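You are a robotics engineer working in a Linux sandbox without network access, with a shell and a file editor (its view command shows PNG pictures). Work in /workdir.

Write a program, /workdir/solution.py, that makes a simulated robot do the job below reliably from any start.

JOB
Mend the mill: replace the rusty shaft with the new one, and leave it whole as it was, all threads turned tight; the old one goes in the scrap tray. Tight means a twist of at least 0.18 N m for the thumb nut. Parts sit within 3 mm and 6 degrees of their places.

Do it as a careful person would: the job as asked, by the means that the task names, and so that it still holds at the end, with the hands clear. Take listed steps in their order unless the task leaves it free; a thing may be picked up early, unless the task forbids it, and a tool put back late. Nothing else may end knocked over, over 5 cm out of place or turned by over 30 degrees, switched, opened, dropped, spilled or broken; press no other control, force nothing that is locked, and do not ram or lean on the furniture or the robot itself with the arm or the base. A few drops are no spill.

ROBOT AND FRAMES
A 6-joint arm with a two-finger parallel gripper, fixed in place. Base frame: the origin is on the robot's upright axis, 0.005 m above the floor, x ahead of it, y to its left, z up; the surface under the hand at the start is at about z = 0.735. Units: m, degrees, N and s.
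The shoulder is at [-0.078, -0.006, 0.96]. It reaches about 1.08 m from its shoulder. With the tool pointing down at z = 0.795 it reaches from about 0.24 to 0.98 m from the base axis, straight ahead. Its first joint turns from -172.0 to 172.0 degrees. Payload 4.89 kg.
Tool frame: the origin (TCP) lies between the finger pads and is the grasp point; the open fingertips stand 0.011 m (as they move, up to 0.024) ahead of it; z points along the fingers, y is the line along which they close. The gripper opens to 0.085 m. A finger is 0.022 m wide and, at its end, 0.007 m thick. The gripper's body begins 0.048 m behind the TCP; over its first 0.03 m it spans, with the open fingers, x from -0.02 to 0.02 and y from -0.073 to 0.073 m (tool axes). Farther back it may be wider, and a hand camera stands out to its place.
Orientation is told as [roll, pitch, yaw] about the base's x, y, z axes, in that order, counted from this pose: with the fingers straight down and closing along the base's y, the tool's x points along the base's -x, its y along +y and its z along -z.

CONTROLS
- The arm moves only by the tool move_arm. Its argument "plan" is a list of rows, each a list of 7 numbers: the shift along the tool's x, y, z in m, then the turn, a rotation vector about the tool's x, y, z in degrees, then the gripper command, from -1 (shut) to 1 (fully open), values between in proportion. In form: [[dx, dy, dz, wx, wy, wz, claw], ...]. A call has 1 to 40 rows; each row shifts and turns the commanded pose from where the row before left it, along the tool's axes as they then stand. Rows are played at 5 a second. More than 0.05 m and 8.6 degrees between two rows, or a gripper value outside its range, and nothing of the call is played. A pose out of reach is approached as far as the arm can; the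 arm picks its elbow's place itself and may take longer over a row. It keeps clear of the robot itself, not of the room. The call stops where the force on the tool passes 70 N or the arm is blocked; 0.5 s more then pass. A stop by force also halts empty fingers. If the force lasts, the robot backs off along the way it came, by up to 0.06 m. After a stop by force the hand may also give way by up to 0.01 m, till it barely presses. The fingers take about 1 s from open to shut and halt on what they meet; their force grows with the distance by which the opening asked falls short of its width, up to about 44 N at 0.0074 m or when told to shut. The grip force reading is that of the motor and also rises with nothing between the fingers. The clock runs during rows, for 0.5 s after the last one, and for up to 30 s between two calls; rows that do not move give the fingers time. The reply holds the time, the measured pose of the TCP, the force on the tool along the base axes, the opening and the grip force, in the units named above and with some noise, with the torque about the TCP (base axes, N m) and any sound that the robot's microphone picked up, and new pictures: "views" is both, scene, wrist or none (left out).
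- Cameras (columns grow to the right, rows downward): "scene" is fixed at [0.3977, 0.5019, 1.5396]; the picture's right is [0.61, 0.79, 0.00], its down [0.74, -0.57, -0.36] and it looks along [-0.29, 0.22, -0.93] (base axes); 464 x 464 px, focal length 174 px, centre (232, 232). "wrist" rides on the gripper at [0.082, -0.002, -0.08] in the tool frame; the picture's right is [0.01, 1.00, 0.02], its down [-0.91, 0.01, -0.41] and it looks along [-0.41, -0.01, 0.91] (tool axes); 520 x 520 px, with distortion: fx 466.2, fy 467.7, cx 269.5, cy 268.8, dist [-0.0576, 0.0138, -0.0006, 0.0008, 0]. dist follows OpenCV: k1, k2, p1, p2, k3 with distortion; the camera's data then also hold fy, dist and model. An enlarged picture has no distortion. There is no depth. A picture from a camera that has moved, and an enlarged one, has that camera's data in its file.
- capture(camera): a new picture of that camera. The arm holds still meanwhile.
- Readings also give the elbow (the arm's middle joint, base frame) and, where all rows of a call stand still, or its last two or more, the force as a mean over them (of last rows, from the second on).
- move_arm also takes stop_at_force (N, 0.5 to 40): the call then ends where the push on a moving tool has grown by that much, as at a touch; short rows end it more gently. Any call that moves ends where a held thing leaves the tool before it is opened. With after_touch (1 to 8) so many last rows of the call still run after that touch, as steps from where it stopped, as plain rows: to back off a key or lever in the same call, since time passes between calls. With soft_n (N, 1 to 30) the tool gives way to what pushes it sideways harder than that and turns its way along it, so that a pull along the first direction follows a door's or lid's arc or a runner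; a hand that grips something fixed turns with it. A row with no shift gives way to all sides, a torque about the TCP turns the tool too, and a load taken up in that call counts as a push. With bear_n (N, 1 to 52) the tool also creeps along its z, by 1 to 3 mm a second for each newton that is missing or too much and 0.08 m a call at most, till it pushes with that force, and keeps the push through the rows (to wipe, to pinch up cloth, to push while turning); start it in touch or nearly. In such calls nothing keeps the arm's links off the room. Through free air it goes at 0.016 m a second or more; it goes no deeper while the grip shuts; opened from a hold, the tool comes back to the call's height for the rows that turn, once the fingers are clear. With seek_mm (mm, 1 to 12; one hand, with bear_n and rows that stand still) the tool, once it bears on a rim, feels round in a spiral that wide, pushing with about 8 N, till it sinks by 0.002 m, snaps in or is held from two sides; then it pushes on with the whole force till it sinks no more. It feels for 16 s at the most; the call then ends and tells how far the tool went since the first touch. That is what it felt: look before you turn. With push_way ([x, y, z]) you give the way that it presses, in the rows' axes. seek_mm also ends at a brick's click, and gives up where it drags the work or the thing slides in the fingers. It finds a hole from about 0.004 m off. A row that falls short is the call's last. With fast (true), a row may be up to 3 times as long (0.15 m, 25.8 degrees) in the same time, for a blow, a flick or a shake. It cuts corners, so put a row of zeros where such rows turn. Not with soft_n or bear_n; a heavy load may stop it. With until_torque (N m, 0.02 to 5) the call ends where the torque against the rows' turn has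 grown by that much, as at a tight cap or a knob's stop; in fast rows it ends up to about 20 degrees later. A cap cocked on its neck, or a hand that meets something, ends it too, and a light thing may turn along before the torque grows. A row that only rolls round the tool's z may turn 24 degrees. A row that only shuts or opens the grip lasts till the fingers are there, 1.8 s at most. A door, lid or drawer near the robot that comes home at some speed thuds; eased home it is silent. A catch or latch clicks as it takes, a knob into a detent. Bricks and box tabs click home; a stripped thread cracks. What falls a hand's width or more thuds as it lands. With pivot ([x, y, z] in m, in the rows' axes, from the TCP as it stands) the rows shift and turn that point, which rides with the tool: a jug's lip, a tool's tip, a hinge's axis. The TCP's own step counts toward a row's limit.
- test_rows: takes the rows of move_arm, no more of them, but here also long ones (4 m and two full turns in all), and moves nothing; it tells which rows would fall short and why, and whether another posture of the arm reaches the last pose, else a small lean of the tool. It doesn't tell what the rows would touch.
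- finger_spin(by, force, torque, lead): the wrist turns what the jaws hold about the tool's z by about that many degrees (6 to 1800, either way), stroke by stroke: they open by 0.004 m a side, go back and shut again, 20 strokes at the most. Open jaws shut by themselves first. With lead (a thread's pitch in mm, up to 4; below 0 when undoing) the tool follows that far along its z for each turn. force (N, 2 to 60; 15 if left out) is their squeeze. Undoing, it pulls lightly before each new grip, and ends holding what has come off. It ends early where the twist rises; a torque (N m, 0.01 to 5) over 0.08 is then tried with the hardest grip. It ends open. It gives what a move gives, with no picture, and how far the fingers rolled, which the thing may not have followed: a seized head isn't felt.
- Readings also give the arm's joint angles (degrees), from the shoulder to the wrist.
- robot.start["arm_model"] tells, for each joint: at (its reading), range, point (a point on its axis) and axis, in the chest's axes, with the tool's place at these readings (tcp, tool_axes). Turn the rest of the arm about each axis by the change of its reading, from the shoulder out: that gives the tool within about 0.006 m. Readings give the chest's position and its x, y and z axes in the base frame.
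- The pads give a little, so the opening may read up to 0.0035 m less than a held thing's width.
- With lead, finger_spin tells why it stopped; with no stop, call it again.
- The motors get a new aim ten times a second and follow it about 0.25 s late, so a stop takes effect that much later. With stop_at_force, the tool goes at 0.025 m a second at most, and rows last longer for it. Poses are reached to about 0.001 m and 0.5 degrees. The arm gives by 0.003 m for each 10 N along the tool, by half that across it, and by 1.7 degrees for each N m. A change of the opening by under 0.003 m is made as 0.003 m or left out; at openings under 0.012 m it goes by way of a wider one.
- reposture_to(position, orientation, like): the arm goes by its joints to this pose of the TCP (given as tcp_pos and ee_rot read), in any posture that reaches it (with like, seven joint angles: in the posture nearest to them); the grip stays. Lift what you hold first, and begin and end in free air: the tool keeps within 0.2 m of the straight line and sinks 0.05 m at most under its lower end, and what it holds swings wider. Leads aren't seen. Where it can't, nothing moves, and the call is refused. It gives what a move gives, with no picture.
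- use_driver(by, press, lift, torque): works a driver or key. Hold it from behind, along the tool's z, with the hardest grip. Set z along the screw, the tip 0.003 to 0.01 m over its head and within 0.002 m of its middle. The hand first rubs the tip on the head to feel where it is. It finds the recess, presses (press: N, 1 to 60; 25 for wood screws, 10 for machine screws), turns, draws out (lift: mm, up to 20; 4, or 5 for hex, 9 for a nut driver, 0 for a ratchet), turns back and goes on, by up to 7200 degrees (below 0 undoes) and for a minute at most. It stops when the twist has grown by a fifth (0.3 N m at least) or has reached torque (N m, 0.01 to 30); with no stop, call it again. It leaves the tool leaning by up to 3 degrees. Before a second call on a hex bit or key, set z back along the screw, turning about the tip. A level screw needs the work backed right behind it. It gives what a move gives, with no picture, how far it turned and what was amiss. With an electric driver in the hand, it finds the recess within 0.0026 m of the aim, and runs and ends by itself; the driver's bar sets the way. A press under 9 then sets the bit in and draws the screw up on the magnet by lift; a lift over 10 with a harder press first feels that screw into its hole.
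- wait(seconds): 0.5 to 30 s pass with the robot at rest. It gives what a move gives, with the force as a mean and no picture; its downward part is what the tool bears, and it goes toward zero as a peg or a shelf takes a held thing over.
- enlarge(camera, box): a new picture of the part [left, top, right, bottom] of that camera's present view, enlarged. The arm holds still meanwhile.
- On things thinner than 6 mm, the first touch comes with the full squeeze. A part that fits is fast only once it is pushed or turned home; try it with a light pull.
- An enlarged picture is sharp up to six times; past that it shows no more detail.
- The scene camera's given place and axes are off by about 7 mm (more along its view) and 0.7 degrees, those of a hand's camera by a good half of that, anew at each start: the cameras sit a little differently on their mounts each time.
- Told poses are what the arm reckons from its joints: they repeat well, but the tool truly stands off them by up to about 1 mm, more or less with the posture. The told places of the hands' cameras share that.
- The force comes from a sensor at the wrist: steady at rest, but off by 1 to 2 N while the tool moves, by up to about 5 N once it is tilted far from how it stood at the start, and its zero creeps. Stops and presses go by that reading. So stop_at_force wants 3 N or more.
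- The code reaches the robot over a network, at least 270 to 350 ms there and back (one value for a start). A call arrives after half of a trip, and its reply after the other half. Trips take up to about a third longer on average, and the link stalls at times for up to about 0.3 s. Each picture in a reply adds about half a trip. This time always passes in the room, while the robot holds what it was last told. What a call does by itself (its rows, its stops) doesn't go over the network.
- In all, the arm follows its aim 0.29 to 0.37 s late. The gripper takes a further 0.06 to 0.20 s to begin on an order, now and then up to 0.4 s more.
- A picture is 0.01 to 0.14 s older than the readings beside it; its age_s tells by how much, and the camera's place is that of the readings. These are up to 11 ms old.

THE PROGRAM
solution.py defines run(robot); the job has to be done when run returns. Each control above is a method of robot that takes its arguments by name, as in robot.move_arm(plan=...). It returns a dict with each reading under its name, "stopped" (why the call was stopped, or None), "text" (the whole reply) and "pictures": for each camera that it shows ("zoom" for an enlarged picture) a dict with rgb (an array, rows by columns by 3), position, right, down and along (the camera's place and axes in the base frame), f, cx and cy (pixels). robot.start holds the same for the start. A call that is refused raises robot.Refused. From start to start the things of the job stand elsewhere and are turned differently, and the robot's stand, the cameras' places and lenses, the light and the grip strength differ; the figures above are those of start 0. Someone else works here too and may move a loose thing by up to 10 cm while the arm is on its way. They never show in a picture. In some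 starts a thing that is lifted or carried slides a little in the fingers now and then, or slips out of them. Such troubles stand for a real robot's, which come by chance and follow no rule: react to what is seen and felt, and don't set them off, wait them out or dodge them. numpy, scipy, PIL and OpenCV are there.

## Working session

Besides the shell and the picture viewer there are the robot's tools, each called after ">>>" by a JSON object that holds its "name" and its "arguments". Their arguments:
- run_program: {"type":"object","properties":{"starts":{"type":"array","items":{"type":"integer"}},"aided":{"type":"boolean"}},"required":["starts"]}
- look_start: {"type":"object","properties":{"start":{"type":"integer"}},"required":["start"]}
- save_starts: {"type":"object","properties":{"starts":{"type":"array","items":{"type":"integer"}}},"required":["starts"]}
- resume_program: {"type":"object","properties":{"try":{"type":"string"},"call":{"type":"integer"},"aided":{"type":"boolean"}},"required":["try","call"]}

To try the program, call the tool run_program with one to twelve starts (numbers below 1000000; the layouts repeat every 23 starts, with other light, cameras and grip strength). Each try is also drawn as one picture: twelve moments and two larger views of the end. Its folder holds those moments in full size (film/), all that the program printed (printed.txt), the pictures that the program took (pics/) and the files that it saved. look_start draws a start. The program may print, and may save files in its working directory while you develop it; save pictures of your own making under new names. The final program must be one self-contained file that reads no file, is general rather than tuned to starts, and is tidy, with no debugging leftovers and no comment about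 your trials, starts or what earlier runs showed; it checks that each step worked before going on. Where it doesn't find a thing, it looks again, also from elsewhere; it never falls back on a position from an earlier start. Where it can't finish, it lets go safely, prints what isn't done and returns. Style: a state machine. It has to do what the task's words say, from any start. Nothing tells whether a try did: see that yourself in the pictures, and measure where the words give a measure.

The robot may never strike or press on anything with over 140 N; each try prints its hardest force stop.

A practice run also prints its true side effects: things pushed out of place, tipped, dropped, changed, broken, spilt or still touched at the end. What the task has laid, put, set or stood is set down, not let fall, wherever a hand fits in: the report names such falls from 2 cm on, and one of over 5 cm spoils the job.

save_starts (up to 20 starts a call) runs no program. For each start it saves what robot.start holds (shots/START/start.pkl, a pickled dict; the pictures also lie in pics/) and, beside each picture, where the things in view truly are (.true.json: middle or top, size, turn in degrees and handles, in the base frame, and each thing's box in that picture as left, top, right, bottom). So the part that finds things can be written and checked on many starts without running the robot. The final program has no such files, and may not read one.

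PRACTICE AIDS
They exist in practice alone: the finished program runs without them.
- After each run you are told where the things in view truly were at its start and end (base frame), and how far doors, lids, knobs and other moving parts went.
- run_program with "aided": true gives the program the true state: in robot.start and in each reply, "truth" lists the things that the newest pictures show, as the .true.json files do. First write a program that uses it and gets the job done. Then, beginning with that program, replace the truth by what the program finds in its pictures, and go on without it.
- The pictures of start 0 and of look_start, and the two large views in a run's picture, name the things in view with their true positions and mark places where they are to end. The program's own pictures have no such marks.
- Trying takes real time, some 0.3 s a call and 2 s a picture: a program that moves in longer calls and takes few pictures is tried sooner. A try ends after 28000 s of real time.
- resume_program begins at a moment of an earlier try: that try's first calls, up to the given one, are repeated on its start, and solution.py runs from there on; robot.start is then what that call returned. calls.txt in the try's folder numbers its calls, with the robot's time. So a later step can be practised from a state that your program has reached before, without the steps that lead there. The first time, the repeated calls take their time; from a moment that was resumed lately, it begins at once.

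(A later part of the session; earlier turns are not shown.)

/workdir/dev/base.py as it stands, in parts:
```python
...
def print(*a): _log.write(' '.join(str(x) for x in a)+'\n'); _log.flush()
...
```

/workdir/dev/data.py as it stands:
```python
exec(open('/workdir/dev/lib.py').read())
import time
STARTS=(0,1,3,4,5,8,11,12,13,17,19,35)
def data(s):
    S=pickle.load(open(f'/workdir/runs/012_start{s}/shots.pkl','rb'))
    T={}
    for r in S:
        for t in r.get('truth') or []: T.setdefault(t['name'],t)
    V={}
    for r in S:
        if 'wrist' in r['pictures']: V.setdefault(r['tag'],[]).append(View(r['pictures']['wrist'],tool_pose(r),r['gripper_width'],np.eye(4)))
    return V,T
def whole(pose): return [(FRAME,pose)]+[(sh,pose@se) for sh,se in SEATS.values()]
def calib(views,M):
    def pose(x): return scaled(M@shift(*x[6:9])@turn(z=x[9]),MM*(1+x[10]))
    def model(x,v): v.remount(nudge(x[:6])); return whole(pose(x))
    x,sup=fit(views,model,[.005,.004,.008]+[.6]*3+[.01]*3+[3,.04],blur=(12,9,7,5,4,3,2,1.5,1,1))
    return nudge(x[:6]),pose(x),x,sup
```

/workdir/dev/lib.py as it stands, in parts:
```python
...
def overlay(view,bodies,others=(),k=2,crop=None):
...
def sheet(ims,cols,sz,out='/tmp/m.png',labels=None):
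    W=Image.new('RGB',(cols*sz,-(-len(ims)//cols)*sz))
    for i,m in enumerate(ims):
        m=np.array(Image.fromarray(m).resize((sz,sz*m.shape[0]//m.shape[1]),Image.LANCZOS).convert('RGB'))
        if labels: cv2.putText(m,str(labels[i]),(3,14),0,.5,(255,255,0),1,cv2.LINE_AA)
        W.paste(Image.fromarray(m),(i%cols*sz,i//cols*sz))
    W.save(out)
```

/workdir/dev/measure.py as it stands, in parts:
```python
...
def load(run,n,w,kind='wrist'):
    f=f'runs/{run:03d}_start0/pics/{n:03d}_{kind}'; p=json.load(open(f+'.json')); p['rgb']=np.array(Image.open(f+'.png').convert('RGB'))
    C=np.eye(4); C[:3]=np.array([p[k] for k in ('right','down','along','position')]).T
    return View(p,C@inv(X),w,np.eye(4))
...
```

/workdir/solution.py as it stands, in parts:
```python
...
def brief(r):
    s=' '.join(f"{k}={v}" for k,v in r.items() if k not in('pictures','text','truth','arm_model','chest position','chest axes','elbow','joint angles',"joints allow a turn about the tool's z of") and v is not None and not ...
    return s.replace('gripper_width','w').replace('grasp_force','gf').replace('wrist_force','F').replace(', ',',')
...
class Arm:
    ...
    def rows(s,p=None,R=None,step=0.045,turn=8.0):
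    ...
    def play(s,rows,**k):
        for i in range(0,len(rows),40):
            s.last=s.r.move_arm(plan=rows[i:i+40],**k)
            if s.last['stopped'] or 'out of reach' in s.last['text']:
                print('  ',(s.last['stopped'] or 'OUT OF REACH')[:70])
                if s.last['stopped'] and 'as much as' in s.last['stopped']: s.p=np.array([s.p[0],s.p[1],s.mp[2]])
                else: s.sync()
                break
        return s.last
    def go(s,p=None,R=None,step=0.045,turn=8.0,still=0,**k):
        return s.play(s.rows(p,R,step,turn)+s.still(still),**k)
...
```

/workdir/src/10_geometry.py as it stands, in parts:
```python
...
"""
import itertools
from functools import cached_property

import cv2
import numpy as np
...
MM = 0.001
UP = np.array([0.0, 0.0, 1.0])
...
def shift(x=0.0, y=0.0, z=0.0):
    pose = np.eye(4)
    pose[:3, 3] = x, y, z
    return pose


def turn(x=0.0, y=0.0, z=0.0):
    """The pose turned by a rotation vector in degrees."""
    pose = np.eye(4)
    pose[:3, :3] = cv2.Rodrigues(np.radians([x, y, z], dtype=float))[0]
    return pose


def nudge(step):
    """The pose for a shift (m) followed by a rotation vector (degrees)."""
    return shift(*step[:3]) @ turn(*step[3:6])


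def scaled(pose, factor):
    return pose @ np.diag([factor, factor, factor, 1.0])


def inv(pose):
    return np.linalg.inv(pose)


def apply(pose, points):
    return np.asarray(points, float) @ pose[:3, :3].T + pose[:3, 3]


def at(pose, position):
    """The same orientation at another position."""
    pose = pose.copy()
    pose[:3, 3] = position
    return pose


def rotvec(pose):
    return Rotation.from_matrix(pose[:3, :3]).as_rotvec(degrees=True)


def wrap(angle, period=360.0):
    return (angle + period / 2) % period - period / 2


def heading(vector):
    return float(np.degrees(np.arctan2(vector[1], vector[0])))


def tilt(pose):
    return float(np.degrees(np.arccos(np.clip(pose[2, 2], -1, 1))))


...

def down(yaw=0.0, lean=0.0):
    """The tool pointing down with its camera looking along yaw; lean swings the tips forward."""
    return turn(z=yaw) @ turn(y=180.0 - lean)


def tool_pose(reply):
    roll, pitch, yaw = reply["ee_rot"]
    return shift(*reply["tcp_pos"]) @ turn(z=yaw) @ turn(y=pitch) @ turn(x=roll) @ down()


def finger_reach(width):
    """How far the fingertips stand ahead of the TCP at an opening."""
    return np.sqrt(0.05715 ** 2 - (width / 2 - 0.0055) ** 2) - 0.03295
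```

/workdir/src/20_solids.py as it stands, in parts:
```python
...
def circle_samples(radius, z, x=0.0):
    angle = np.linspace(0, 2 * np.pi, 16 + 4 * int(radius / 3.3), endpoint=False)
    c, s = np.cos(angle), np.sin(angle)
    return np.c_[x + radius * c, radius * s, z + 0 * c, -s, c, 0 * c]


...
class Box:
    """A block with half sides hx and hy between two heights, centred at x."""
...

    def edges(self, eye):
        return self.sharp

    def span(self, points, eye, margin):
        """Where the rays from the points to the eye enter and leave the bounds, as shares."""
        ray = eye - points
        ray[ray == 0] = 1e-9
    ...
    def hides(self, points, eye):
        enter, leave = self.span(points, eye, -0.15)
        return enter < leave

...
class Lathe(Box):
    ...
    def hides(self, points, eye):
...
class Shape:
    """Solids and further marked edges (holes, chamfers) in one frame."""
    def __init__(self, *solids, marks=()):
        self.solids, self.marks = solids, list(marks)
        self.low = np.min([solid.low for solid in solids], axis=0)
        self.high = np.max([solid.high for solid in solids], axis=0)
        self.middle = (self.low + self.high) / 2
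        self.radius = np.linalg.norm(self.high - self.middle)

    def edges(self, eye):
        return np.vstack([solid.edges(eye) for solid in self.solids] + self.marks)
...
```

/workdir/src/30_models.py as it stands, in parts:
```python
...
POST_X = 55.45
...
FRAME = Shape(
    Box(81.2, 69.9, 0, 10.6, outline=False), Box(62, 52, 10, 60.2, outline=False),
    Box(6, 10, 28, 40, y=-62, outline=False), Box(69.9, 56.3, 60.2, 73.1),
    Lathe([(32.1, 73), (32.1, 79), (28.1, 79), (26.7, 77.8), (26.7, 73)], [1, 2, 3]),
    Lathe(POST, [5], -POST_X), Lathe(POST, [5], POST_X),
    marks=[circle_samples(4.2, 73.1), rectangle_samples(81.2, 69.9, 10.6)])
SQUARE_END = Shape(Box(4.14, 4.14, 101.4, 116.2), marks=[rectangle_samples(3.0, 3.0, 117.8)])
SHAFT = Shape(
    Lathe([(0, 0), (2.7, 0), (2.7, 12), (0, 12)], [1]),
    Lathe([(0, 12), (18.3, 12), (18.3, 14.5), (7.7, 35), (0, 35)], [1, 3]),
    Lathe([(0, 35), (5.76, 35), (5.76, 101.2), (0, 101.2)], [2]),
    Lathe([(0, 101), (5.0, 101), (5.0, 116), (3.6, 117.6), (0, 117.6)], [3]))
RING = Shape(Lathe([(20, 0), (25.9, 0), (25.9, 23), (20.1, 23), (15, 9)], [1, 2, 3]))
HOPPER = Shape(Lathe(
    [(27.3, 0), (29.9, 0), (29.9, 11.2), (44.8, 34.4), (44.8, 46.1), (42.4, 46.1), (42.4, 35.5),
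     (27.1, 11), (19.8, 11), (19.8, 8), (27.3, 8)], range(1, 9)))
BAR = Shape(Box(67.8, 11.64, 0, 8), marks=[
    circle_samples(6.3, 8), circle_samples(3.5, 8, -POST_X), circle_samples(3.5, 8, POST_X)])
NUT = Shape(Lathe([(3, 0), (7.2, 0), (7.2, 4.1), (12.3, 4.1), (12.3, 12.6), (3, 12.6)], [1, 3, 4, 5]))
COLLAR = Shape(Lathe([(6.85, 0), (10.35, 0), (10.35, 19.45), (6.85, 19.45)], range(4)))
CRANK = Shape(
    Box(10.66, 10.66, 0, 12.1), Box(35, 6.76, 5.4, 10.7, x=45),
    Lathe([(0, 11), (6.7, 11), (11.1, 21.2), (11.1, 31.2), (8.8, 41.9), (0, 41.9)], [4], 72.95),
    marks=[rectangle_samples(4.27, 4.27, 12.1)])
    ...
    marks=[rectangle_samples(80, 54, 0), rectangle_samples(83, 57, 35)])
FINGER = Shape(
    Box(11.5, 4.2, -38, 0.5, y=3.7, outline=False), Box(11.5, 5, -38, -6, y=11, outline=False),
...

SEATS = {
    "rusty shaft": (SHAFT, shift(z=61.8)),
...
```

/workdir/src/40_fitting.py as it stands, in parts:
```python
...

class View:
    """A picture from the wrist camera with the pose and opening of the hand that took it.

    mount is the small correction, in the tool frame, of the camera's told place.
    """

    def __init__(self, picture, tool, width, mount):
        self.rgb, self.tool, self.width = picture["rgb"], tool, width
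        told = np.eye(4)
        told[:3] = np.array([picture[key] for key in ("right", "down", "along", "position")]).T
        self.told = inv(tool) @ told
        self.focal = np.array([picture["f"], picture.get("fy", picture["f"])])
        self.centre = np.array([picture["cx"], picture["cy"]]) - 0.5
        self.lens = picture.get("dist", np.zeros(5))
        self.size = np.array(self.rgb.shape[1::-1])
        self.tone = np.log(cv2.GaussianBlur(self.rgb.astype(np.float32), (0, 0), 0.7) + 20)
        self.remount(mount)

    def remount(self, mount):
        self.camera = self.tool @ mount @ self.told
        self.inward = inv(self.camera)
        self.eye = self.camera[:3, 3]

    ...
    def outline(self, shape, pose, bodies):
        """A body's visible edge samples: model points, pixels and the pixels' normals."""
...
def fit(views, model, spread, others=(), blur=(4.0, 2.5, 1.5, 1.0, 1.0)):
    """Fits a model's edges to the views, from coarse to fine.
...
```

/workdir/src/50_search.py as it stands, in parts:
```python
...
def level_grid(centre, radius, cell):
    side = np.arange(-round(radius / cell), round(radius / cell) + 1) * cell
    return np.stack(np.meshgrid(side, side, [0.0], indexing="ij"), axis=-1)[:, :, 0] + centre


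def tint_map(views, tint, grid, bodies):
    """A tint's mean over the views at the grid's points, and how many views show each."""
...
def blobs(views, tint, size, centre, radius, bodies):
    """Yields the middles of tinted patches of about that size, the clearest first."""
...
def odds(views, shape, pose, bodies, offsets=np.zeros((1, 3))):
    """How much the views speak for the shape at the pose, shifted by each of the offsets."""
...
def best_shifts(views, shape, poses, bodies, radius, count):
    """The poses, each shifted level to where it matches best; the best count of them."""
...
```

View /tmp/m.png

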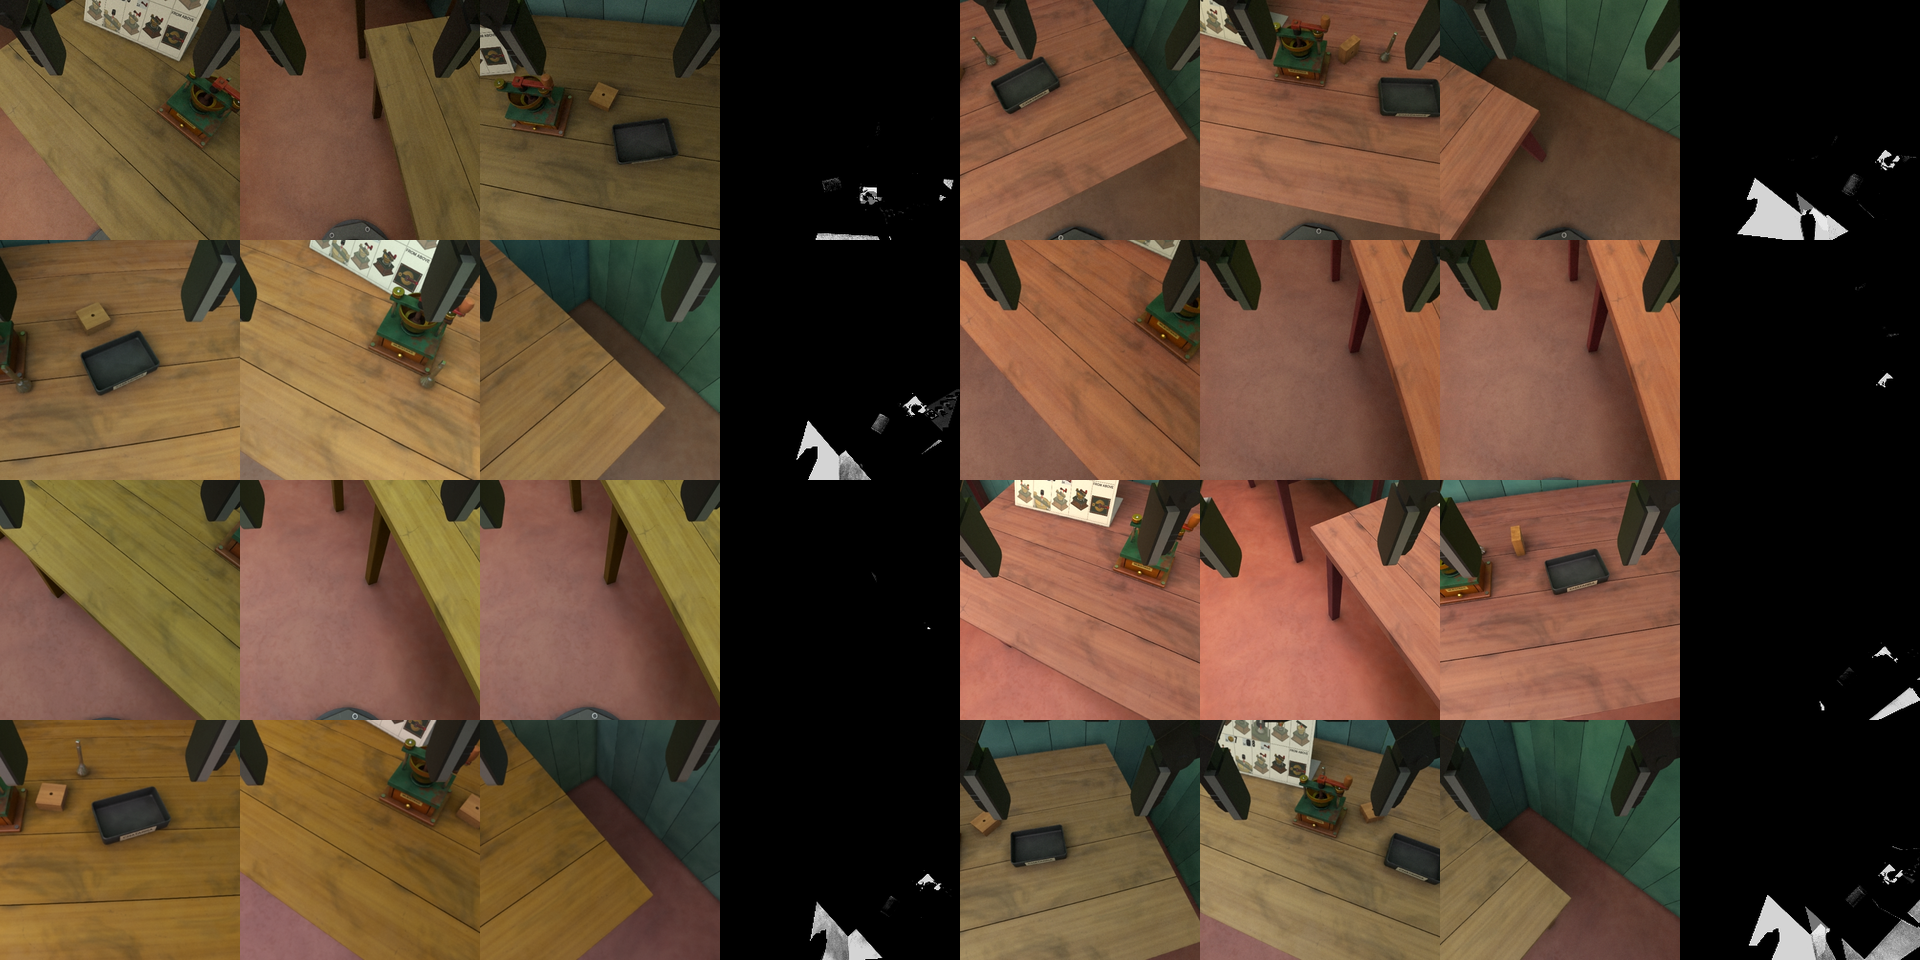

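```bash
cd /workdir && cut -c1-260 runs/010_start0/log.txt | head -50; echo ----; cut -c1-330 runs/011_start0/log.txt; ls runs/011_start0
```

```text
first t 526.5 z 0.914 F [1.74, -2.01, 2.45] T [-0.09, -0.07, 0.03] w 0.0249 err [-0.8 -0.1 -0.7]
    T thumb nut [0.198, 0.766, 0.892] 34.0 0 [0.885, 0.899]
    T thumb nut [0.143, 0.659, 0.742] 148.0 0 [0.735, 0.748]
pull t 528.4 z 0.914 F [-0.79, -2.09, -2.88] T [-0.1, -0.15, 0.01] w 0.0249 err [-0.8 -0.1  2.3]
stroke 470 t 538.5 z 0.9122 F [0.33, 0.48, -0.05] T [-0.09, 0.03, 0.01] w 0.0249 err [0.1 0.1 0.2]
stroke 800 t 547.5 z 0.9113 F [0.32, 0.92, 2.84] T [-0.07, 0.09, 0.04] w 0.0244 err [0.3 0.2 0.2]
stroke 1130 t 556.3 z 0.9096 F [0.19, 1.14, 0.55] T [-0.11, 0.03, 0.03] w 0.0241 err [0.  0.  0.9]
stroke 1460 t 565.3 z 0.9082 F [-0.09, 0.67, 2.21] T [-0.04, 0.07, 0.03] w 0.0241 err [-0.   0.2  1.4]
    T thumb nut [0.198, 0.766, 0.888] 154.0 0 [0.882, 0.895]
    T thumb nut [0.143, 0.659, 0.742] 148.0 0 [0.735, 0.748]
1790 [0.03, 0.03, 0.03, 0.04, 0.04, 0.03, 0.03, 0.03, 0.03, 0.03, 0.03, -0.01, 0.04, 0.03, 0.03, 0.04, 0.03, 0.04, 0.05, 0.04, -0.01, 0.04]
2120 [0.03, 0.04, 0.03, 0.05, 0.03, 0.03, 0.03, 0.03, 0.05, 0.03, 0.05, 0.04, 0.05, 0.04, 0.04, 0.03, 0.05, 0.03, 0.04, 0.05, 0.04, 0.04]
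2405 [0.04, 0.04, 0.05, 0.05, 0.04, 0.05, 0.04, 0.05, 0.04, 0.05, 0.04, 0.02, 0.07, 0.07, 0.07, 0.08, 0.07, 0.09, 0.12]
2 0.08 121.9 None
4 0.07 123.9 None
6 0.09 125.8 None
8 0.08 127.8 None
10 0.08 129.8 None
12 0.08 132.0 None
14 0.07 133.9 None
16 0.07 135.9 None
18 0.06 138.1 None
20 0.06 140.1 None
22 0.07 142.1 None
24 0.07 144.1 None
26 0.07 146.0 None
28 0.07 148.0 None
30 0.07 150.2 None
0.06
0.06
0.05
done t 689.5 z 0.9078 F [-0.2, 0.18, -0.6] T [0.01, 0.04, 0.01] w 0.0336 err [ 0.2  0.2 -0.8]
    T thumb nut [0.198, 0.766, 0.886] -98.0 0 [0.879, 0.893]
    T thumb nut [0.143, 0.659, 0.742] 148.0 0 [0.735, 0.748]
lifted nut t 705.0 z 0.7933 F [0.16, 0.65, -0.34] T [-0.12, 0.06, 0.01] w 0.0249 err [ 0.4 -0.1  0.2]
    T thumb nut [0.143, 0.658, 0.771] 149.0 0 [0.764, 0.778]
   stopped in row 6: the force on the tool changed by as much as was aske
nut down t 710.9 z 0.9244 F [-0.2, 0.7, -0.1] T [-0.09, 0.02, 0.03] w 0.0249 err [ 0.4 -0.7  0. ]
    T thumb nut [0.287, 0.698, 0.902] 149.0 0 [0.896, 0.909]
stroke 470 t 722.7 z 0.9227 F [-0.5, 1.0, 2.7] T [-0.09, 0.01, 0.04] w 0.0 err [-0.3  0.  -0.2]
stroke 518 t 730.0 z 0.9224 F [0.3, -0.2, 2.4] T [0.01, -0.03, 0.03] w 0.0 err [-0.3 -0.5 -0.8]
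time_s: 730.0
tcp_pos: [0.2852, 0.6977, 0.9224]
ee_rot: [-0.2, 0.0, 178.7]
wrist_force: [0.3, -0.2, 2.4]
torque: [0.01, -0.03, 0.03]
gripper_width: 0.0
grasp_force: 35.0
joint angles: [61.5, 36.6, 0.0, 73.9, 110.6, 89.9, -117.1]
elbow: [0.1739, 0.226, 1.3011]
----
[('stopped', 'stopped in row 3: it sank and bears again, or is held from two sides; the commanded pose is now the measured one'), ('mean force', [-1.3, -0.24, 3.87]), ('the tool went since the first touch', [-0.0008, -0.0004, -0.0097]), ('stopped in row 3', 'it sank and bears again, or is held from two sides; the commanded pose 
seek t 714.8 z 0.9143 F [-1.3, -0.24, 3.87] T [-0.08, -0.02, -0.01] w 0.0249 err [0. 0. 0.]
    T thumb nut [0.286, 0.698, 0.892] 149.0 0 [0.885, 0.899]
spin 330.3 727.0 [-0.08, -0.01, 0.03] [1.4, -1.6, 2.5] 0.0235 [] None
spin 329.8 737.5 [0.03, 0.04, 0.09] [1.3, 2.7, 2.5] 0.0241 [] None
spin 18.9 744.4 [-0.07, 0.03, -0.03] [0.1, 0.7, 0.3] 0.0244 [] stopped in row 3: the torque grew by the amount asked; the commanded pose is now the measured one
818.9999999999999
    T bridge bar [0.242, 0.733, 0.876] -38.0 2 [0.869, 0.884]
    T thumb nut [0.285, 0.698, 0.89] 57.0 0 [0.883, 0.897]
-0.01
[0.04, 0.08, 0.07, 0.08, 0.08, 0.09, 0.14, 0.11, 0.12, 0.13, 0.12, 0.24, 0.13, 0.14, 0.14, 0.12, 0.2, 0.15, 0.13, 0.14, 0.2, 0.26, 0.08, 0.29, 0.17, 0.15, 0.16, 0.18, 0.36]
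    T bridge bar [0.241, 0.732, 0.876] -39.0 2 [0.87, 0.883]
    T thumb nut [0.198, 0.766, 0.886] -92.0 0 [0.879, 0.893]
    T thumb nut [0.285, 0.698, 0.889] 156.0 0 [0.883, 0.896]
    T bridge bar [0.241, 0.732, 0.876] -39.0 2 [0.87, 0.883]
    T thumb nut [0.198, 0.766, 0.886] -92.0 0 [0.879, 0.893]
804.8 [('fingers rolled', 1.0), ('strokes', 2)] the twist at the wrist rose to the torque asked for
    T bridge bar [0.241, 0.732, 0.876] -39.0 2 [0.87, 0.883]
    T thumb nut [0.198, 0.766, 0.886] -94.0 0 [0.879, 0.893]
calls.txt
film
film.png
log.txt
pics
printed.txt
solution.py
```

```bash
cd /workdir && cat > /tmp/c.py <<'E'
exec(open('/workdir/dev/data.py').read())
C=pickle.load(open('/workdir/dev/calib.pkl','rb'))
BLOCK=Shape(Box(34,34,0,29))
ims=[]
for s in STARTS:
    V,T=data(s); mo,M=C[s]
    vs=V['sweep']+V['table']+V['calib']; [v.remount(mo) for v in vs]; B=whole(M); k=np.linalg.norm(M[:3,0]); tab=M[2,3]
    t=T['scrap tray']; p0=shift(*t['top'][:2],tab)@turn(z=t['yaw'])
    po=lambda x: p0@shift(x[0],x[1])@turn(z=x[2])@np.diag([*(MM*(1+x[3:6])),1])
    x,sup=fit(vs,lambda x,v:[(TRAY,po(x))],[.005,.005,2,.05,.05,.05],B,blur=(5,4,3,2,1.5,1,1))
    print(s,x[:2]*1000,x[2:],t['size'],'%.2f'%sup,odds(vs,TRAY,po(x),B),[ (q['size'],q['tilt']) for n,q in T.items() if 'block' in n], [round(float(np.hypot(*(q[:2]-t['top'][:2]))),3) for q in itertools.islice(blobs(vs,dark,.12,M[:3,3]+.02*UP,.6,B),3)])
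    if s in (0,3,17): ims.append(overlay(V['table'][2],[(TRAY,po(x))],k=4,crop=20))
sheet(ims,3,600)
E
python3 /tmp/c.py
```

```text
0 [-1.331 -1.898] [ 0.028  0.001  0.026 -0.012] [0.154, 0.102] 0.78 [233.417] [([0.068, 0.068, 0.029], 90)] [0.012, 0.05, 0.074]
1 [ 1.338 -0.077] [-0.254 -0.04  -0.046 -0.028] [0.15, 0.096] 0.76 [397.273] [([0.07, 0.07, 0.03], 0)] [0.006, 0.056, 0.533]
3 [ 0.39  -0.532] [ 0.497  0.072  0.02  -0.161] [0.165, 0.101] 0.79 [353.838] [([0.067, 0.067, 0.029], 90)] [0.006, 0.056, 0.067]
4 [-0.101 -0.024] [ 0.441 -0.057 -0.073 -0.091] [0.147, 0.093] 0.75 [264.419] [([0.068, 0.068, 0.029], 0)] [0.004, 0.058, 0.065]
5 [ 0.849 -0.605] [-0.348 -0.068  0.024  0.038] [0.144, 0.103] 0.71 [164.203] [] [0.016, 0.048, 0.049]
8 [-0.994 -0.306] [-0.031  0.086 -0.014  0.021] [0.168, 0.099] 0.79 [129.021] [([0.069, 0.069, 0.03], 0)] [0.008, 0.056, 0.071]
11 [ 0.066 -0.16 ] [-0.423 -0.012 -0.099 -0.027] [0.154, 0.09] 0.75 [261.634] [([0.066, 0.066, 0.028], 0)] [0.009, 0.055, 0.073]
12 [-0.94   0.118] [-0.22   0.045  0.012 -0.158] [0.16, 0.101] 0.77 [294.782] [([0.068, 0.068, 0.029], 90)] [0.004, 0.059, 0.068]
13 [ 1.957 -2.403] [ 0.039 -0.06  -0.046 -0.154] [0.147, 0.095] 0.76 [435.17] [([0.065, 0.065, 0.028], 0)] [0.003, 0.063, 0.444]
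17 [1.305 0.001] [-0.532  0.    -0.048 -0.006] [0.157, 0.095] 0.77 [227.105] [([0.065, 0.065, 0.028], 0)] [0.005, 0.057, 0.066]
19 [-0.285 -0.682] [ 0.614 -0.055 -0.083 -0.021] [0.147, 0.096] 0.76 [390.081] [([0.065, 0.065, 0.028], 0)] [0.008, 0.059, 0.063]
35 [ 0.299 -1.014] [-0.217  0.043  0.008 -0.155] [0.16, 0.101] 0.78 [315.783] [([0.068, 0.068, 0.029], 90)] [0.003, 0.06, 0.067]
```

View /tmp/m.png

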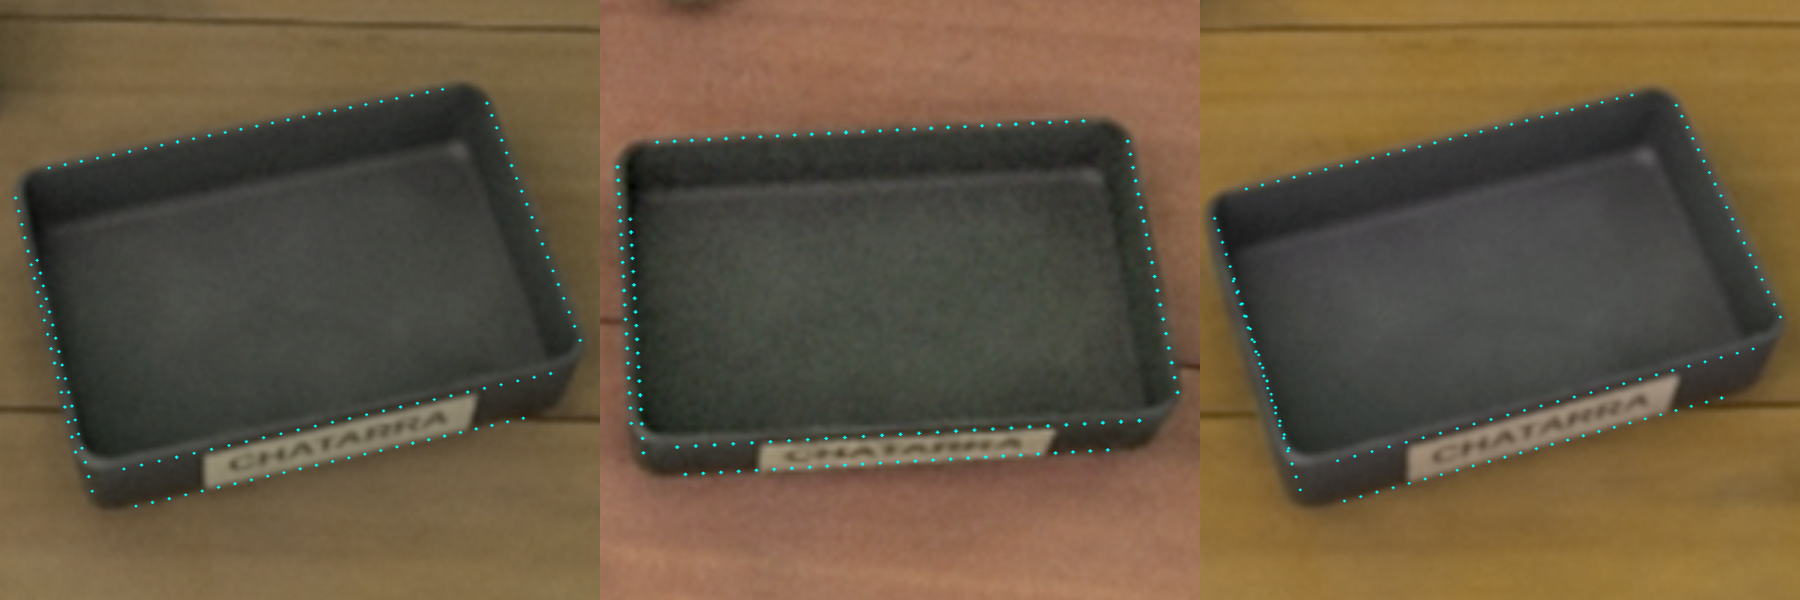

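```bash
cd /workdir && python3 - <<'E'
s=open('src/30_models.py').read()
s=s[:s.index('SEATS = {')].replace('FINGER = Shape(','BLOCK = Shape(Box(34, 34, 0, 29))\nFINGER = Shape(')
s+='''
class Grasp(NamedTuple):
    """A hold on a part: the point lies depth behind the fingertips; gap is the opening before."""
    point: tuple
    width: float
    gap: float
    yaw: float = 0.0
    lean: float = 0.0
    depth: float = 0.0

    def tool(self, size):
        """The tool's pose in the part's frame."""
        back = finger_reach(self.width * size) - self.depth * MM
        return shift(*np.multiply(self.point, size)) @ down(self.yaw, self.lean) @ shift(z=-back)


class Kind(NamedTuple):
    """What is known about a sort of thing."""
    shape: Shape
    grasps: tuple = ()       # the best first
    spins: tuple = (0,)      # turns about its axis that leave it the same
    mill_spins: tuple = (0,)  # turns from its seat that suit the hand at the mill
    rests: tuple = ()        # rotation vectors of the ways it may lie, other than upright
    entry: float = 0.0       # how far over its seat it first meets another part (mm)


ROUND = tuple(range(-180, 180, 15))
FRONT = (90, 75, 105, 60, 120)

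RUSTY_SHAFT_KIND = Kind(
    SHAFT, [Grasp((0, 0, 72), 11.5, 28, lean=lean, depth=7) for lean in (60, 50)],
    ROUND, FRONT, [(0, -97.5, 0)], entry=12)
NEW_SHAFT_KIND = Kind(
    SHAFT, [Grasp((0, 0, 94), 11.5, 28, lean=lean, depth=12) for lean in (25, 12, 0, 38, 55)],
    ROUND, FRONT, [(0, -97.5, 0)], entry=12)
RING_KIND = Kind(
    RING, [Grasp((0, 0, 21), 52.4, 66, lean=35, depth=8)], ROUND, FRONT, entry=14)
HOPPER_KIND = Kind(
    HOPPER, [Grasp((0, -42.4, 37.8), 3.7, 11.5)], ROUND, entry=10)
BAR_KIND = Kind(
    BAR, [Grasp((0, 0, 1.5), 23.2, 38, yaw=yaw) for yaw in (0, 180)], entry=44)
NUT_KIND = Kind(
    NUT, [Grasp((0, 0, 3.5), 24.4, 35)], ROUND, FRONT, entry=17)
COLLAR_KIND = Kind(
    COLLAR, [Grasp((0, 0, 5), 21.3, 36)], ROUND, FRONT, entry=35)
CRANK_KIND = Kind(
    CRANK, [Grasp((0, 0, 2.5), 22.0, 36, yaw=yaw) for yaw in (0, 180)], entry=15.5)

# The parts from the bottom up, with their seats in the frame.
STACK = (
    ("rusty shaft", RUSTY_SHAFT_KIND, (0, 0, 61.8)),
    ("ring burr", RING_KIND, (0, 0, 74.1)),
    ("hopper", HOPPER_KIND, (0, 0, 89.55)),
    ("bridge bar", BAR_KIND, (0, 0, 136.2)),
    ("left nut", NUT_KIND, (-POST_X, 0, 145.1)),
    ("right nut", NUT_KIND, (POST_X, 0, 145.1)),
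    ("collar", COLLAR_KIND, (0, 0, 145.1)),
    ("crank", CRANK_KIND, (0, 0, 164.7)),
)


def whole_mill(pose):
    """The bodies of the assembled mill, whose crank sags a little on the shaft."""
    sag = {"crank": turn(y=2.8)}
    return [(FRAME, pose)] + [(kind.shape, pose @ shift(*seat) @ sag.get(name, np.eye(4)))
                              for name, kind, seat in STACK]


def hand_points(width):
    """Points all over the hand, its camera and the wrist, in the tool frame."""
    def block(xs, ys, zs):
        return np.array(list(itertools.product(xs, ys, zs)))

    tip, inner = finger_reach(width), width / 2
    finger = np.vstack([block((-half, 0, half), (inner, inner + thick), [tip - back])
                        for back, half, thick in ((0, 0.011, 0.007), (0.012, 0.011, 0.013),
                                                  (0.028, 0.011, 0.018), (0.046, 0.014, 0.031))]
                       + [block((-0.019, 0.019), (0.02, 0.04, 0.058 + inner / 3), (-0.05, -0.065))])
    ring = np.radians(np.arange(0, 360, 30))
    body = [np.c_[r * np.cos(ring), r * np.sin(ring), np.full(12, z)]
            for r, z in ((0.04, -0.08), (0.04, -0.11), (0.045, -0.15), (0.06, -0.2), (0.08, -0.25))]
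    camera = block((-0.072, -0.055, 0.05, 0.066, 0.098), (-0.016, 0, 0.016), (-0.07, -0.11))
    return np.vstack([finger, finger * [1, -1, 1], *body, camera])


'''
open('src/30_models.py','w').write(s)
s=open('src/10_geometry.py').read()
s=s.replace("from functools import cached_property\n","from functools import cached_property\nfrom typing import NamedTuple\n").replace("import itertools\n","import itertools\nfrom collections import Counter\nfrom enum import Enum, auto\n")
s=s.replace("return pose @ np.diag([factor, factor, factor, 1.0])","return pose @ np.diag([*np.broadcast_to(factor, 3), 1.0])")
s=s.replace('''def down(''','''def between(a, b, share):
    """The pose that share of the way from a to b, along a straight line."""
    return at(a @ turn(*(share * rotvec(inv(a) @ b))), a[:3, 3] + share * (b[:3, 3] - a[:3, 3]))


def down(''')
open('src/10_geometry.py','w').write(s)
s=open('src/20_solids.py').read()
s=s.replace('''    def edges(self, eye):
        return self.sharp
''','''    def edges(self, eye):
        return self.sharp

    def skin(self):
        return np.array(list(itertools.product(*np.linspace(self.low, self.high, 3).T)))
''')
s=s.replace('''    def edges(self, eye):
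        """The sharp rims''','''    def skin(self):
        return np.vstack([circle_samples(r, z, self.axis[0])[:, :3] for r, z in self.section if r])

    def edges(self, eye):
        """The sharp rims''')
s=s.replace('''self.high - self.middle)
''','''self.high - self.middle)
        self.skin = np.vstack([solid.skin() for solid in solids])
''')
open('src/20_solids.py','w').write(s)
s=open('src/40_fitting.py').read()
s=s.replace('''        told = np.eye(4)
        told[:3] = np.array([picture[key] for key in ("right", "down", "along", "position")]).T
        self.told = inv(tool) @ told
''','''        self.told = inv(tool) @ camera_pose(picture)
''').replace('''class View:''','''def camera_pose(picture):
    pose = np.eye(4)
    pose[:3] = np.array([picture[key] for key in ("right", "down", "along", "position")]).T
    return pose


class View:''')
open('src/40_fitting.py','w').write(s)
E
cat > src/60_arm.py <<'E'
# --------------------------------------------------------------------------------------- arm

class Trouble(Exception):
    """A step did not work as it should."""


class Slipped(Trouble):
    """The held part is no longer in the fingers."""


class Arm:
    """Moves the hand through poses in the base frame and takes pictures with its camera.

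    The methods line, roll, jaws and pause queue rows; play sends them.
    """
    OPEN = 0.085

    def __init__(self, robot):
        self.robot, self.reply = robot, robot.start
        self.aim, self.claw, self.rows = self.pose, 2 * min(self.width / self.OPEN, 1) - 1, []
        self.shoulder = np.add(robot.start["chest position"], robot.start["arm_model"]["point"][0])
        self.mount = np.eye(4)
        self.first = View(robot.start["pictures"]["wrist"], self.pose, self.width, self.mount)
        self.held_width = None

    @property
    def pose(self):
        return tool_pose(self.reply)

    @property
    def width(self):
        return self.reply["gripper_width"]

    @property
    def wrist(self):
        return self.reply["joint angles"][-1]

    def polar(self, pose):
        """A tool pose's bearing and distance from the first joint, and its yaw off that bearing."""
        out = pose[:2, 3] - self.shoulder[:2]
        bearing = heading(out)
        return bearing, np.hypot(*out), wrap(heading(pose[:, 1]) - 80 - bearing) - 10

    def bearing(self, point):
        return heading(np.subtract(point[:2], self.shoulder[:2]))

    def reaches(self, pose):
        wrist = apply(pose, [0, 0, -0.242]) - self.shoulder
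        return (np.hypot(*wrist[:2]) > 0.34 and np.linalg.norm(wrist) < 0.905
                and abs(self.polar(pose)[2]) < 165 and pose[2, 2] < -0.4)

    def line(self, pose, step=0.04):
        start, move = self.aim, inv(self.aim) @ pose
        count = int(max(np.linalg.norm(move[:3, 3]) / step, np.linalg.norm(rotvec(move)) / 8.4)) + 1
        for i in range(count):
            there = between(start, pose, (i + 1) / count)
            move = inv(self.aim) @ there
            self.rows.append([*move[:3, 3], *rotvec(move), self.claw])
            self.aim = there
        return self

    def rise(self, height, step=0.04):
        return self.line(shift(z=height) @ self.aim, step)

    def roll(self, angle, advance=0.0):
        count = int(abs(angle) / 23.9) + 1
        self.rows += [[0, 0, advance / count, 0, 0, angle / count, self.claw]] * count
        self.aim = self.aim @ shift(z=advance) @ turn(z=angle)
        return self

    def jaws(self, width):
        self.claw = 2 * width / self.OPEN - 1
        return self.pause(1)

    def pause(self, count=2):
        self.rows += [[0, 0, 0, 0, 0, 0, self.claw]] * count
        return self

    def arc(self, goal, step=0.035):
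        """Poses from the present one to the goal that swing round the first joint."""
        def frame(bearing, distance, yaw, z):
            return shift(*self.shoulder[:2], z) @ turn(z=bearing) @ shift(distance) @ turn(z=yaw)

        a, b = (np.array([*self.polar(pose), pose[2, 3]]) for pose in (self.aim, goal))
        leans = inv(frame(*a)) @ self.aim, inv(frame(*b)) @ goal
        swing, out, yaw, _ = b - a
        length = np.hypot(np.radians(swing) * max(a[1], b[1]), out)
        angle = np.hypot(swing + yaw, np.linalg.norm(rotvec(inv(leans[0]) @ leans[1])))
        return [frame(*(a + share * (b - a))) @ between(*leans, share)
                for share in np.linspace(0, 1, int(max(length / step, angle / 8)) + 2)]

    def play(self, **options):
        """Plays the queued rows. Tells whether one of the stops in options ended them."""
        rows, self.rows = np.array(self.rows, float).tolist(), []
        for first in range(0, len(rows), 40):
            self.reply = self.robot.move_arm(plan=rows[first:first + 40], **options)
            stopped = self.reply["stopped"] or ""
            short = "out of reach" in self.reply["text"]
            if stopped or short: log("   stop:", stopped or "OUT OF REACH", self.reply["tcp_pos"], self.reply["wrist_force"])  #DEV
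            if "as much as" in stopped:
                self.aim = at(self.aim, [*self.aim[:2, 3], self.pose[2, 3]])
            elif stopped or short:
                self.aim = self.pose
            if self.held_width and ("left the tool" in stopped or self.width < self.held_width / 4):
                raise Slipped("the part left the fingers")
            if stopped and set(options) <= {"views"}:
                raise Trouble(stopped)
            if stopped or short:
                return bool(stopped)
        return False

    def trim(self):
        """In free air, takes out what the hand stands off its aim."""
        for _ in range(2):
            goal, off = self.aim, inv(self.pose) @ self.aim
            if np.abs(off[:3, 3]).max() < 0.0008 and np.abs(rotvec(off)).max() < 0.5:
                return
            log("   trim", off[:3, 3] * 1000, rotvec(off))  #DEV
            self.aim = self.pose
            self.line(goal).pause().play()

    def lower(self, z, force=4.0, step=0.002):
        """Feels straight down towards a height; tells whether the hand met something."""
        return self.rise(z - self.aim[2, 3], step).play(stop_at_force=force)

    def viewpoint(self, target, distance, yaw, lean):
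        """The tool pose that has the target in the middle of the picture."""
        pose = down(yaw, lean)
        return at(pose, target - apply(pose @ self.first.told, [0, 0, distance]))

    def look(self):
        """Plays the queued rows, comes to rest and takes a picture."""
        self.pause().play(views="wrist")
        return View(self.reply["pictures"]["wrist"], self.pose, self.width, self.mount)

    def zoom(self, point, radius):
        """An enlarged picture of the surroundings of a point."""
        local = apply(inv(self.pose @ self.mount @ self.first.told), point)
        half = int(np.clip(self.first.focal[0] * radius / local[2], 44, 200))
        middle = self.first.centre + self.first.focal * local[:2] / local[2]
        u, v = middle.clip(half, self.first.size - half).astype(int).tolist()
        reply = self.robot.enlarge(camera="wrist", box=[u - half, v - half, u + half, v + half])
        return View(reply["pictures"]["zoom"], self.pose, self.width, self.mount)


E
cat > src/70_bench.py <<'E'
# ------------------------------------------------------------------------------------- bench

class Place(Enum):
    MILL = auto()
    TABLE = auto()
    TRAY = auto()
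    HAND = auto()
    UNKNOWN = auto()


class Thing:
    """A loose thing, with where it was last seen and, for a part, its seat."""

    def __init__(self, name, kind, size, pose, place, seat=None):
        self.name, self.kind, self.size = name, kind, size
        self.pose, self.place, self.seat = pose, place, seat

    def body(self, pose=None):
        return self.kind.shape, scaled(self.pose if pose is None else pose, self.size)

    def skin(self, pose=None):
        shape, pose = self.body(pose)
        return apply(pose, shape.skin)

    def middle(self, pose=None):
        shape, pose = self.body(pose)
        return apply(pose, shape.middle)

    def resting(self, rotation, spot):
        """The pose with this rotation whose middle is over the spot and whose underside is on it."""
        return at(rotation, spot - np.append(self.middle(rotation)[:2], self.skin(rotation)[:, 2].min()))


def gap_to(points, bodies):
    """Each point's distance from the nearest body."""
    return np.min([np.ones(len(points))] + [
        shape.distance(apply(inv(pose), points)) * np.linalg.norm(pose[:3, 0])
        for shape, pose in bodies], axis=0)


class Bench:
    """The mill and the things about it: where they are, and how the hand gets round them."""

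    def __init__(self, arm, mill, size):
        self.arm, self.mill, self.size, self.table = arm, mill, size, mill[2, 3]
        seats = [mill @ shift(*np.multiply(seat, size)) for _, _, seat in STACK]
        self.parts = [Thing(name, kind, size, seat, Place.MILL, seat)
                      for (name, kind, _), seat in zip(STACK, seats)]
        self.new_shaft = Thing("new shaft", NEW_SHAFT_KIND, size, mill, Place.UNKNOWN, seats[0])
        self.tray = Thing("scrap tray", Kind(TRAY), MM, mill, Place.UNKNOWN)
        self.block = Thing("wooden block", Kind(BLOCK, spins=(0, 180), rests=[(90, 0, 0)]), size,
                           mill, Place.UNKNOWN)
        self.things = [*self.parts, self.new_shaft, self.tray, self.block]

    def bodies(self, but=None, places=(Place.MILL, Place.TABLE, Place.TRAY)):
        frame = [(FRAME, scaled(self.mill, self.size))] if Place.MILL in places else []
        return frame + [thing.body() for thing in self.things
                        if thing is not but and thing.place in places]

    def on_table(self, point):
        return np.array([point[0], point[1], self.table])

    # getting about

    def strain(self, tool, width, bodies):
        """How awkward and cramped a pose of the hand is; infinite where it can't be taken."""
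        points = apply(tool, hand_points(width))
        if points[:, 2].min() < self.table or not self.arm.reaches(shift(z=0.03) @ tool):
            return np.inf
        room = gap_to(np.vstack([points + rise * UP for rise in (0, 0.02, 0.045)]), bodies).min()
        if room < 0.001:
            return np.inf
        return abs(self.arm.polar(tool)[2]) / 90 + 4 * max(0.0, 1 - room / 0.02) ** 2

    def ceiling(self):
        """The height above everything that stands on the table."""
        return max(apply(pose, shape.skin)[:, 2].max() for shape, pose in self.bodies()) + 0.018

    def travel(self, goal, load=np.zeros((0, 3))):
        """Queues the way up, across and down to a pose; load is what is held, as tool points."""
        arm, ceiling = self.arm, self.ceiling()
        points = np.vstack([hand_points(0.02), load])
        poses = [shift(z=max(0.0, ceiling - apply(pose, points)[:, 2].min())) @ pose
                 for pose in arm.arc(goal)]
        arm.line(poses[0], 0.03).pause(1)
        for pose in poses[1:]:
            arm.line(pose, 0.048)
        return arm.pause(1).line(goal, 0.03)

    def view(self, target, distance, swing=0.0, lean=0.0):
        """Looks at a point with the empty hand, from swing degrees off the arm's own direction."""
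        arm = self.arm
        for extra, share in ((0, 1), (12, 1), (12, 0.6), (24, 0.4), (36, 0)):
            pose = arm.viewpoint(target, distance, arm.bearing(target) + share * swing, lean + extra)
            low = apply(pose, hand_points(0.02))[:, 2].min()
            pose = shift(z=max(0.0, self.ceiling() - low)) @ pose
            if arm.reaches(pose):
                break
        else:
            pose = arm.viewpoint(target, distance, arm.bearing(target), -25)
        return self.travel(pose).jaws(arm.OPEN).look()

    # finding things

    def refine(self, thing, pose, views, spread=(0.003, 0.003, 0, 0, 0, 4), blur=(3, 2, 1.5, 1, 1)):
        """The thing's pose fitted to the views; spread is along and about the base axes."""
        def moved(x):
            return at(nudge(x) @ pose, pose[:3, 3] + x[:3])

        spread = np.multiply(spread, [1, 1, 1, 1, 1, thing.kind.spins != ROUND or 20 < tilt(pose) < 160])
        x, _ = fit(views, lambda x, _: [thing.body(moved(x))], spread, self.bodies(thing), blur)
        return moved(x)

    def belief(self, thing, pose, views):
        return odds(views, *thing.body(pose), self.bodies(thing))[0]

    def best_of(self, thing, poses, views, radius=0.016):
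        """The pose near one of those given that suits the views best, and its odds."""
        bodies = self.bodies(thing)
        shifted = best_shifts(views, thing.kind.shape, [thing.body(pose)[1] for pose in poses],
                              bodies, radius, 4)
        found = [self.refine(thing, scaled(pose, 1 / thing.size), views) for pose in shifted]
        return max([(self.belief(thing, pose, views), pose) for pose in found],
                   key=lambda item: item[0], default=(-np.inf, None))

    def search(self, thing, views, radius):
        """The thing's likeliest pose on the table around its last place, and the odds for it."""
        kind, bodies, poses = thing.kind, self.bodies(thing), []
        for rest in [(0, 0, 0), *kind.rests]:
            extent = np.ptp(thing.skin(turn(*rest)), axis=0)
            upright = kind.spins == ROUND and not 20 < tilt(turn(*rest)) < 160
            yaws = [0] if upright else range(0, 180 if kind.spins == (0, 180) else 360, 8)
            centre = self.on_table(thing.middle()) + min(0.02, extent[2] / 2) * UP
            spots = blobs(views, unlike_table, np.sqrt(extent[0] * extent[1]), centre, radius, bodies)
            poses += [thing.resting(turn(z=yaw) @ turn(*rest), self.on_table(spot))
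                      for spot in itertools.islice(spots, 25 if upright else 4) for yaw in yaws]
            score, pose = self.best_of(thing, poses, views)
            log("   search", thing.name, rest, round(score), None if pose is None else pose[:3, 3])  #DEV
            poses = [] if pose is None else [pose]
            if score > 100:
                break
        return score, pose

    def find_tray(self, views, radius):
        """Fits the tray, whose size is not known, to the darkest patch; tells whether it is there."""
        tray, found = self.tray, []
        bodies = self.bodies(tray)
        spots = blobs(views, dark, 0.12, self.on_table(tray.middle()) + 0.02 * UP, radius, bodies)
        for spot, yaw in itertools.product(itertools.islice(spots, 1), range(0, 180, 20)):
            start = shift(*self.on_table(spot)) @ turn(z=yaw)
            x, _ = fit(views, lambda x, _: [(TRAY, scaled(start @ nudge(x), MM * (1 + x[6:])))],
                       [0.01, 0.01, 0, 0, 0, 10, 0.06, 0.06, 0.06], bodies, (12, 8, 5, 3, 2, 1.5))
            pose, size = start @ nudge(x), MM * (1 + x[6:])
            found.append((odds(views, TRAY, scaled(pose, size), bodies)[0], pose, size))
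        score, pose, size = max(found, key=lambda item: item[0], default=(0, None, None))
        log("   tray", round(score), None if pose is None else (pose[:3, 3], heading(pose[:, 0]), size * 1000))  #DEV
        if score > 30:
            tray.pose, tray.size, tray.place = pose, size, Place.TABLE
        return score > 30

    def search_views(self, centre):
        """Yields growing lists of views of the table: of a spot, and then of all around it."""
        centre, views = self.on_table(centre), []
        around = turn(z=self.arm.bearing(centre))
        for offset, swings in (((0, 0), (-40, 40)), ((-0.16, 0), (0,)), ((0, -0.2), (0, 60)),
                               ((0, 0.2), (0, -60)), ((0.16, 0), (-70, 70)), ((-0.16, -0.25), (0,)),
                               ((-0.16, 0.25), (0,))):
            target = centre + apply(around, [*offset, 0.02])
            views = views + [self.view(target, 0.42, swing) for swing in swings]
            yield views

    def look_closely(self, thing, pose):
        """Two near views of a thing, from sides where nothing hides it."""
        arm, middle, bodies = self.arm, thing.middle(pose), self.bodies(thing)

        def shown(swing):
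            eye = (arm.viewpoint(middle, 0.3, arm.bearing(middle) + swing, 10) @ arm.first.told)[:3, 3]
            points = thing.skin(pose)[::5]
            return np.mean(~np.any([shape.hides(apply(inv(place), points), apply(inv(place), eye))
                                    for shape, place in bodies], axis=0)) - abs(swing) / 400

        return [self.view(middle, 0.3, max((side * swing for swing in (30, 55, 80)), key=shown), 10)
                for side in (-1, 1)]

    def confirm(self, thing, pose):
        """Looks closely at a pose; if the thing is there, notes it."""
        views = self.look_closely(thing, pose)
        score, pose = self.best_of(thing, [pose], views, 0.01)
        log("   confirm", thing.name, round(score), pose[:3, 3])  #DEV
        if score > 20:
            thing.pose, thing.place = pose, Place.TABLE
        return score > 20

    def hunt(self, thing):
        """Searches the table for a thing, farther and farther from its last place."""
        thing.place = Place.UNKNOWN
        for views in self.search_views(thing.middle()):
            radius = min(0.45, 0.06 + 0.06 * len(views))
            if thing is self.tray:
                if self.find_tray(views, radius + 0.2):
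                    return True
                continue
            score, pose = self.search(thing, views, radius)
            if score > 15 and self.confirm(thing, pose):
                return True
        return False

    def bare(self, views, centre, radius, bodies):
        """A grid on the table, and each point's distance from what isn't seen to be bare table."""
        cell = 0.005
        grid = level_grid(self.on_table(centre), radius, cell)
        level, count = tint_map(views, unlike_table, grid + 0.008 * UP, bodies)
        taken = (ndimage.gaussian_filter(level, 1.2) > 0.55) | (count == 0)
        return grid, cell * ndimage.distance_transform_edt(np.pad(~taken, 1))[1:-1, 1:-1]


E
cat > src/80_job.py <<'E'
# --------------------------------------------------------------------------------------- job

TABLE_GUESS = 0.735   # the table's rough height (m)
PITCH = 0.88          # the studs' thread (mm)
STROKE = 330.0        # how far the wrist turns a nut in one grip (degrees)
SNUG = 0.11           # the twist at which a nut has met the bar (N m)
TIGHT = 0.28          # the twist that the nuts are done up to (N m)


class State(Enum):
    FIND_MILL = auto()
    SURVEY = auto()
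    CHOOSE = auto()
    LOCATE = auto()
    GRASP = auto()
    UNSCREW = auto()
    LIFT = auto()
    PARK = auto()
    SCRAP = auto()
    SEAT = auto()
    SCREW = auto()
    TIGHTEN = auto()
    INSPECT = auto()
    RECOVER = auto()
    GIVE_UP = auto()
    WITHDRAW = auto()
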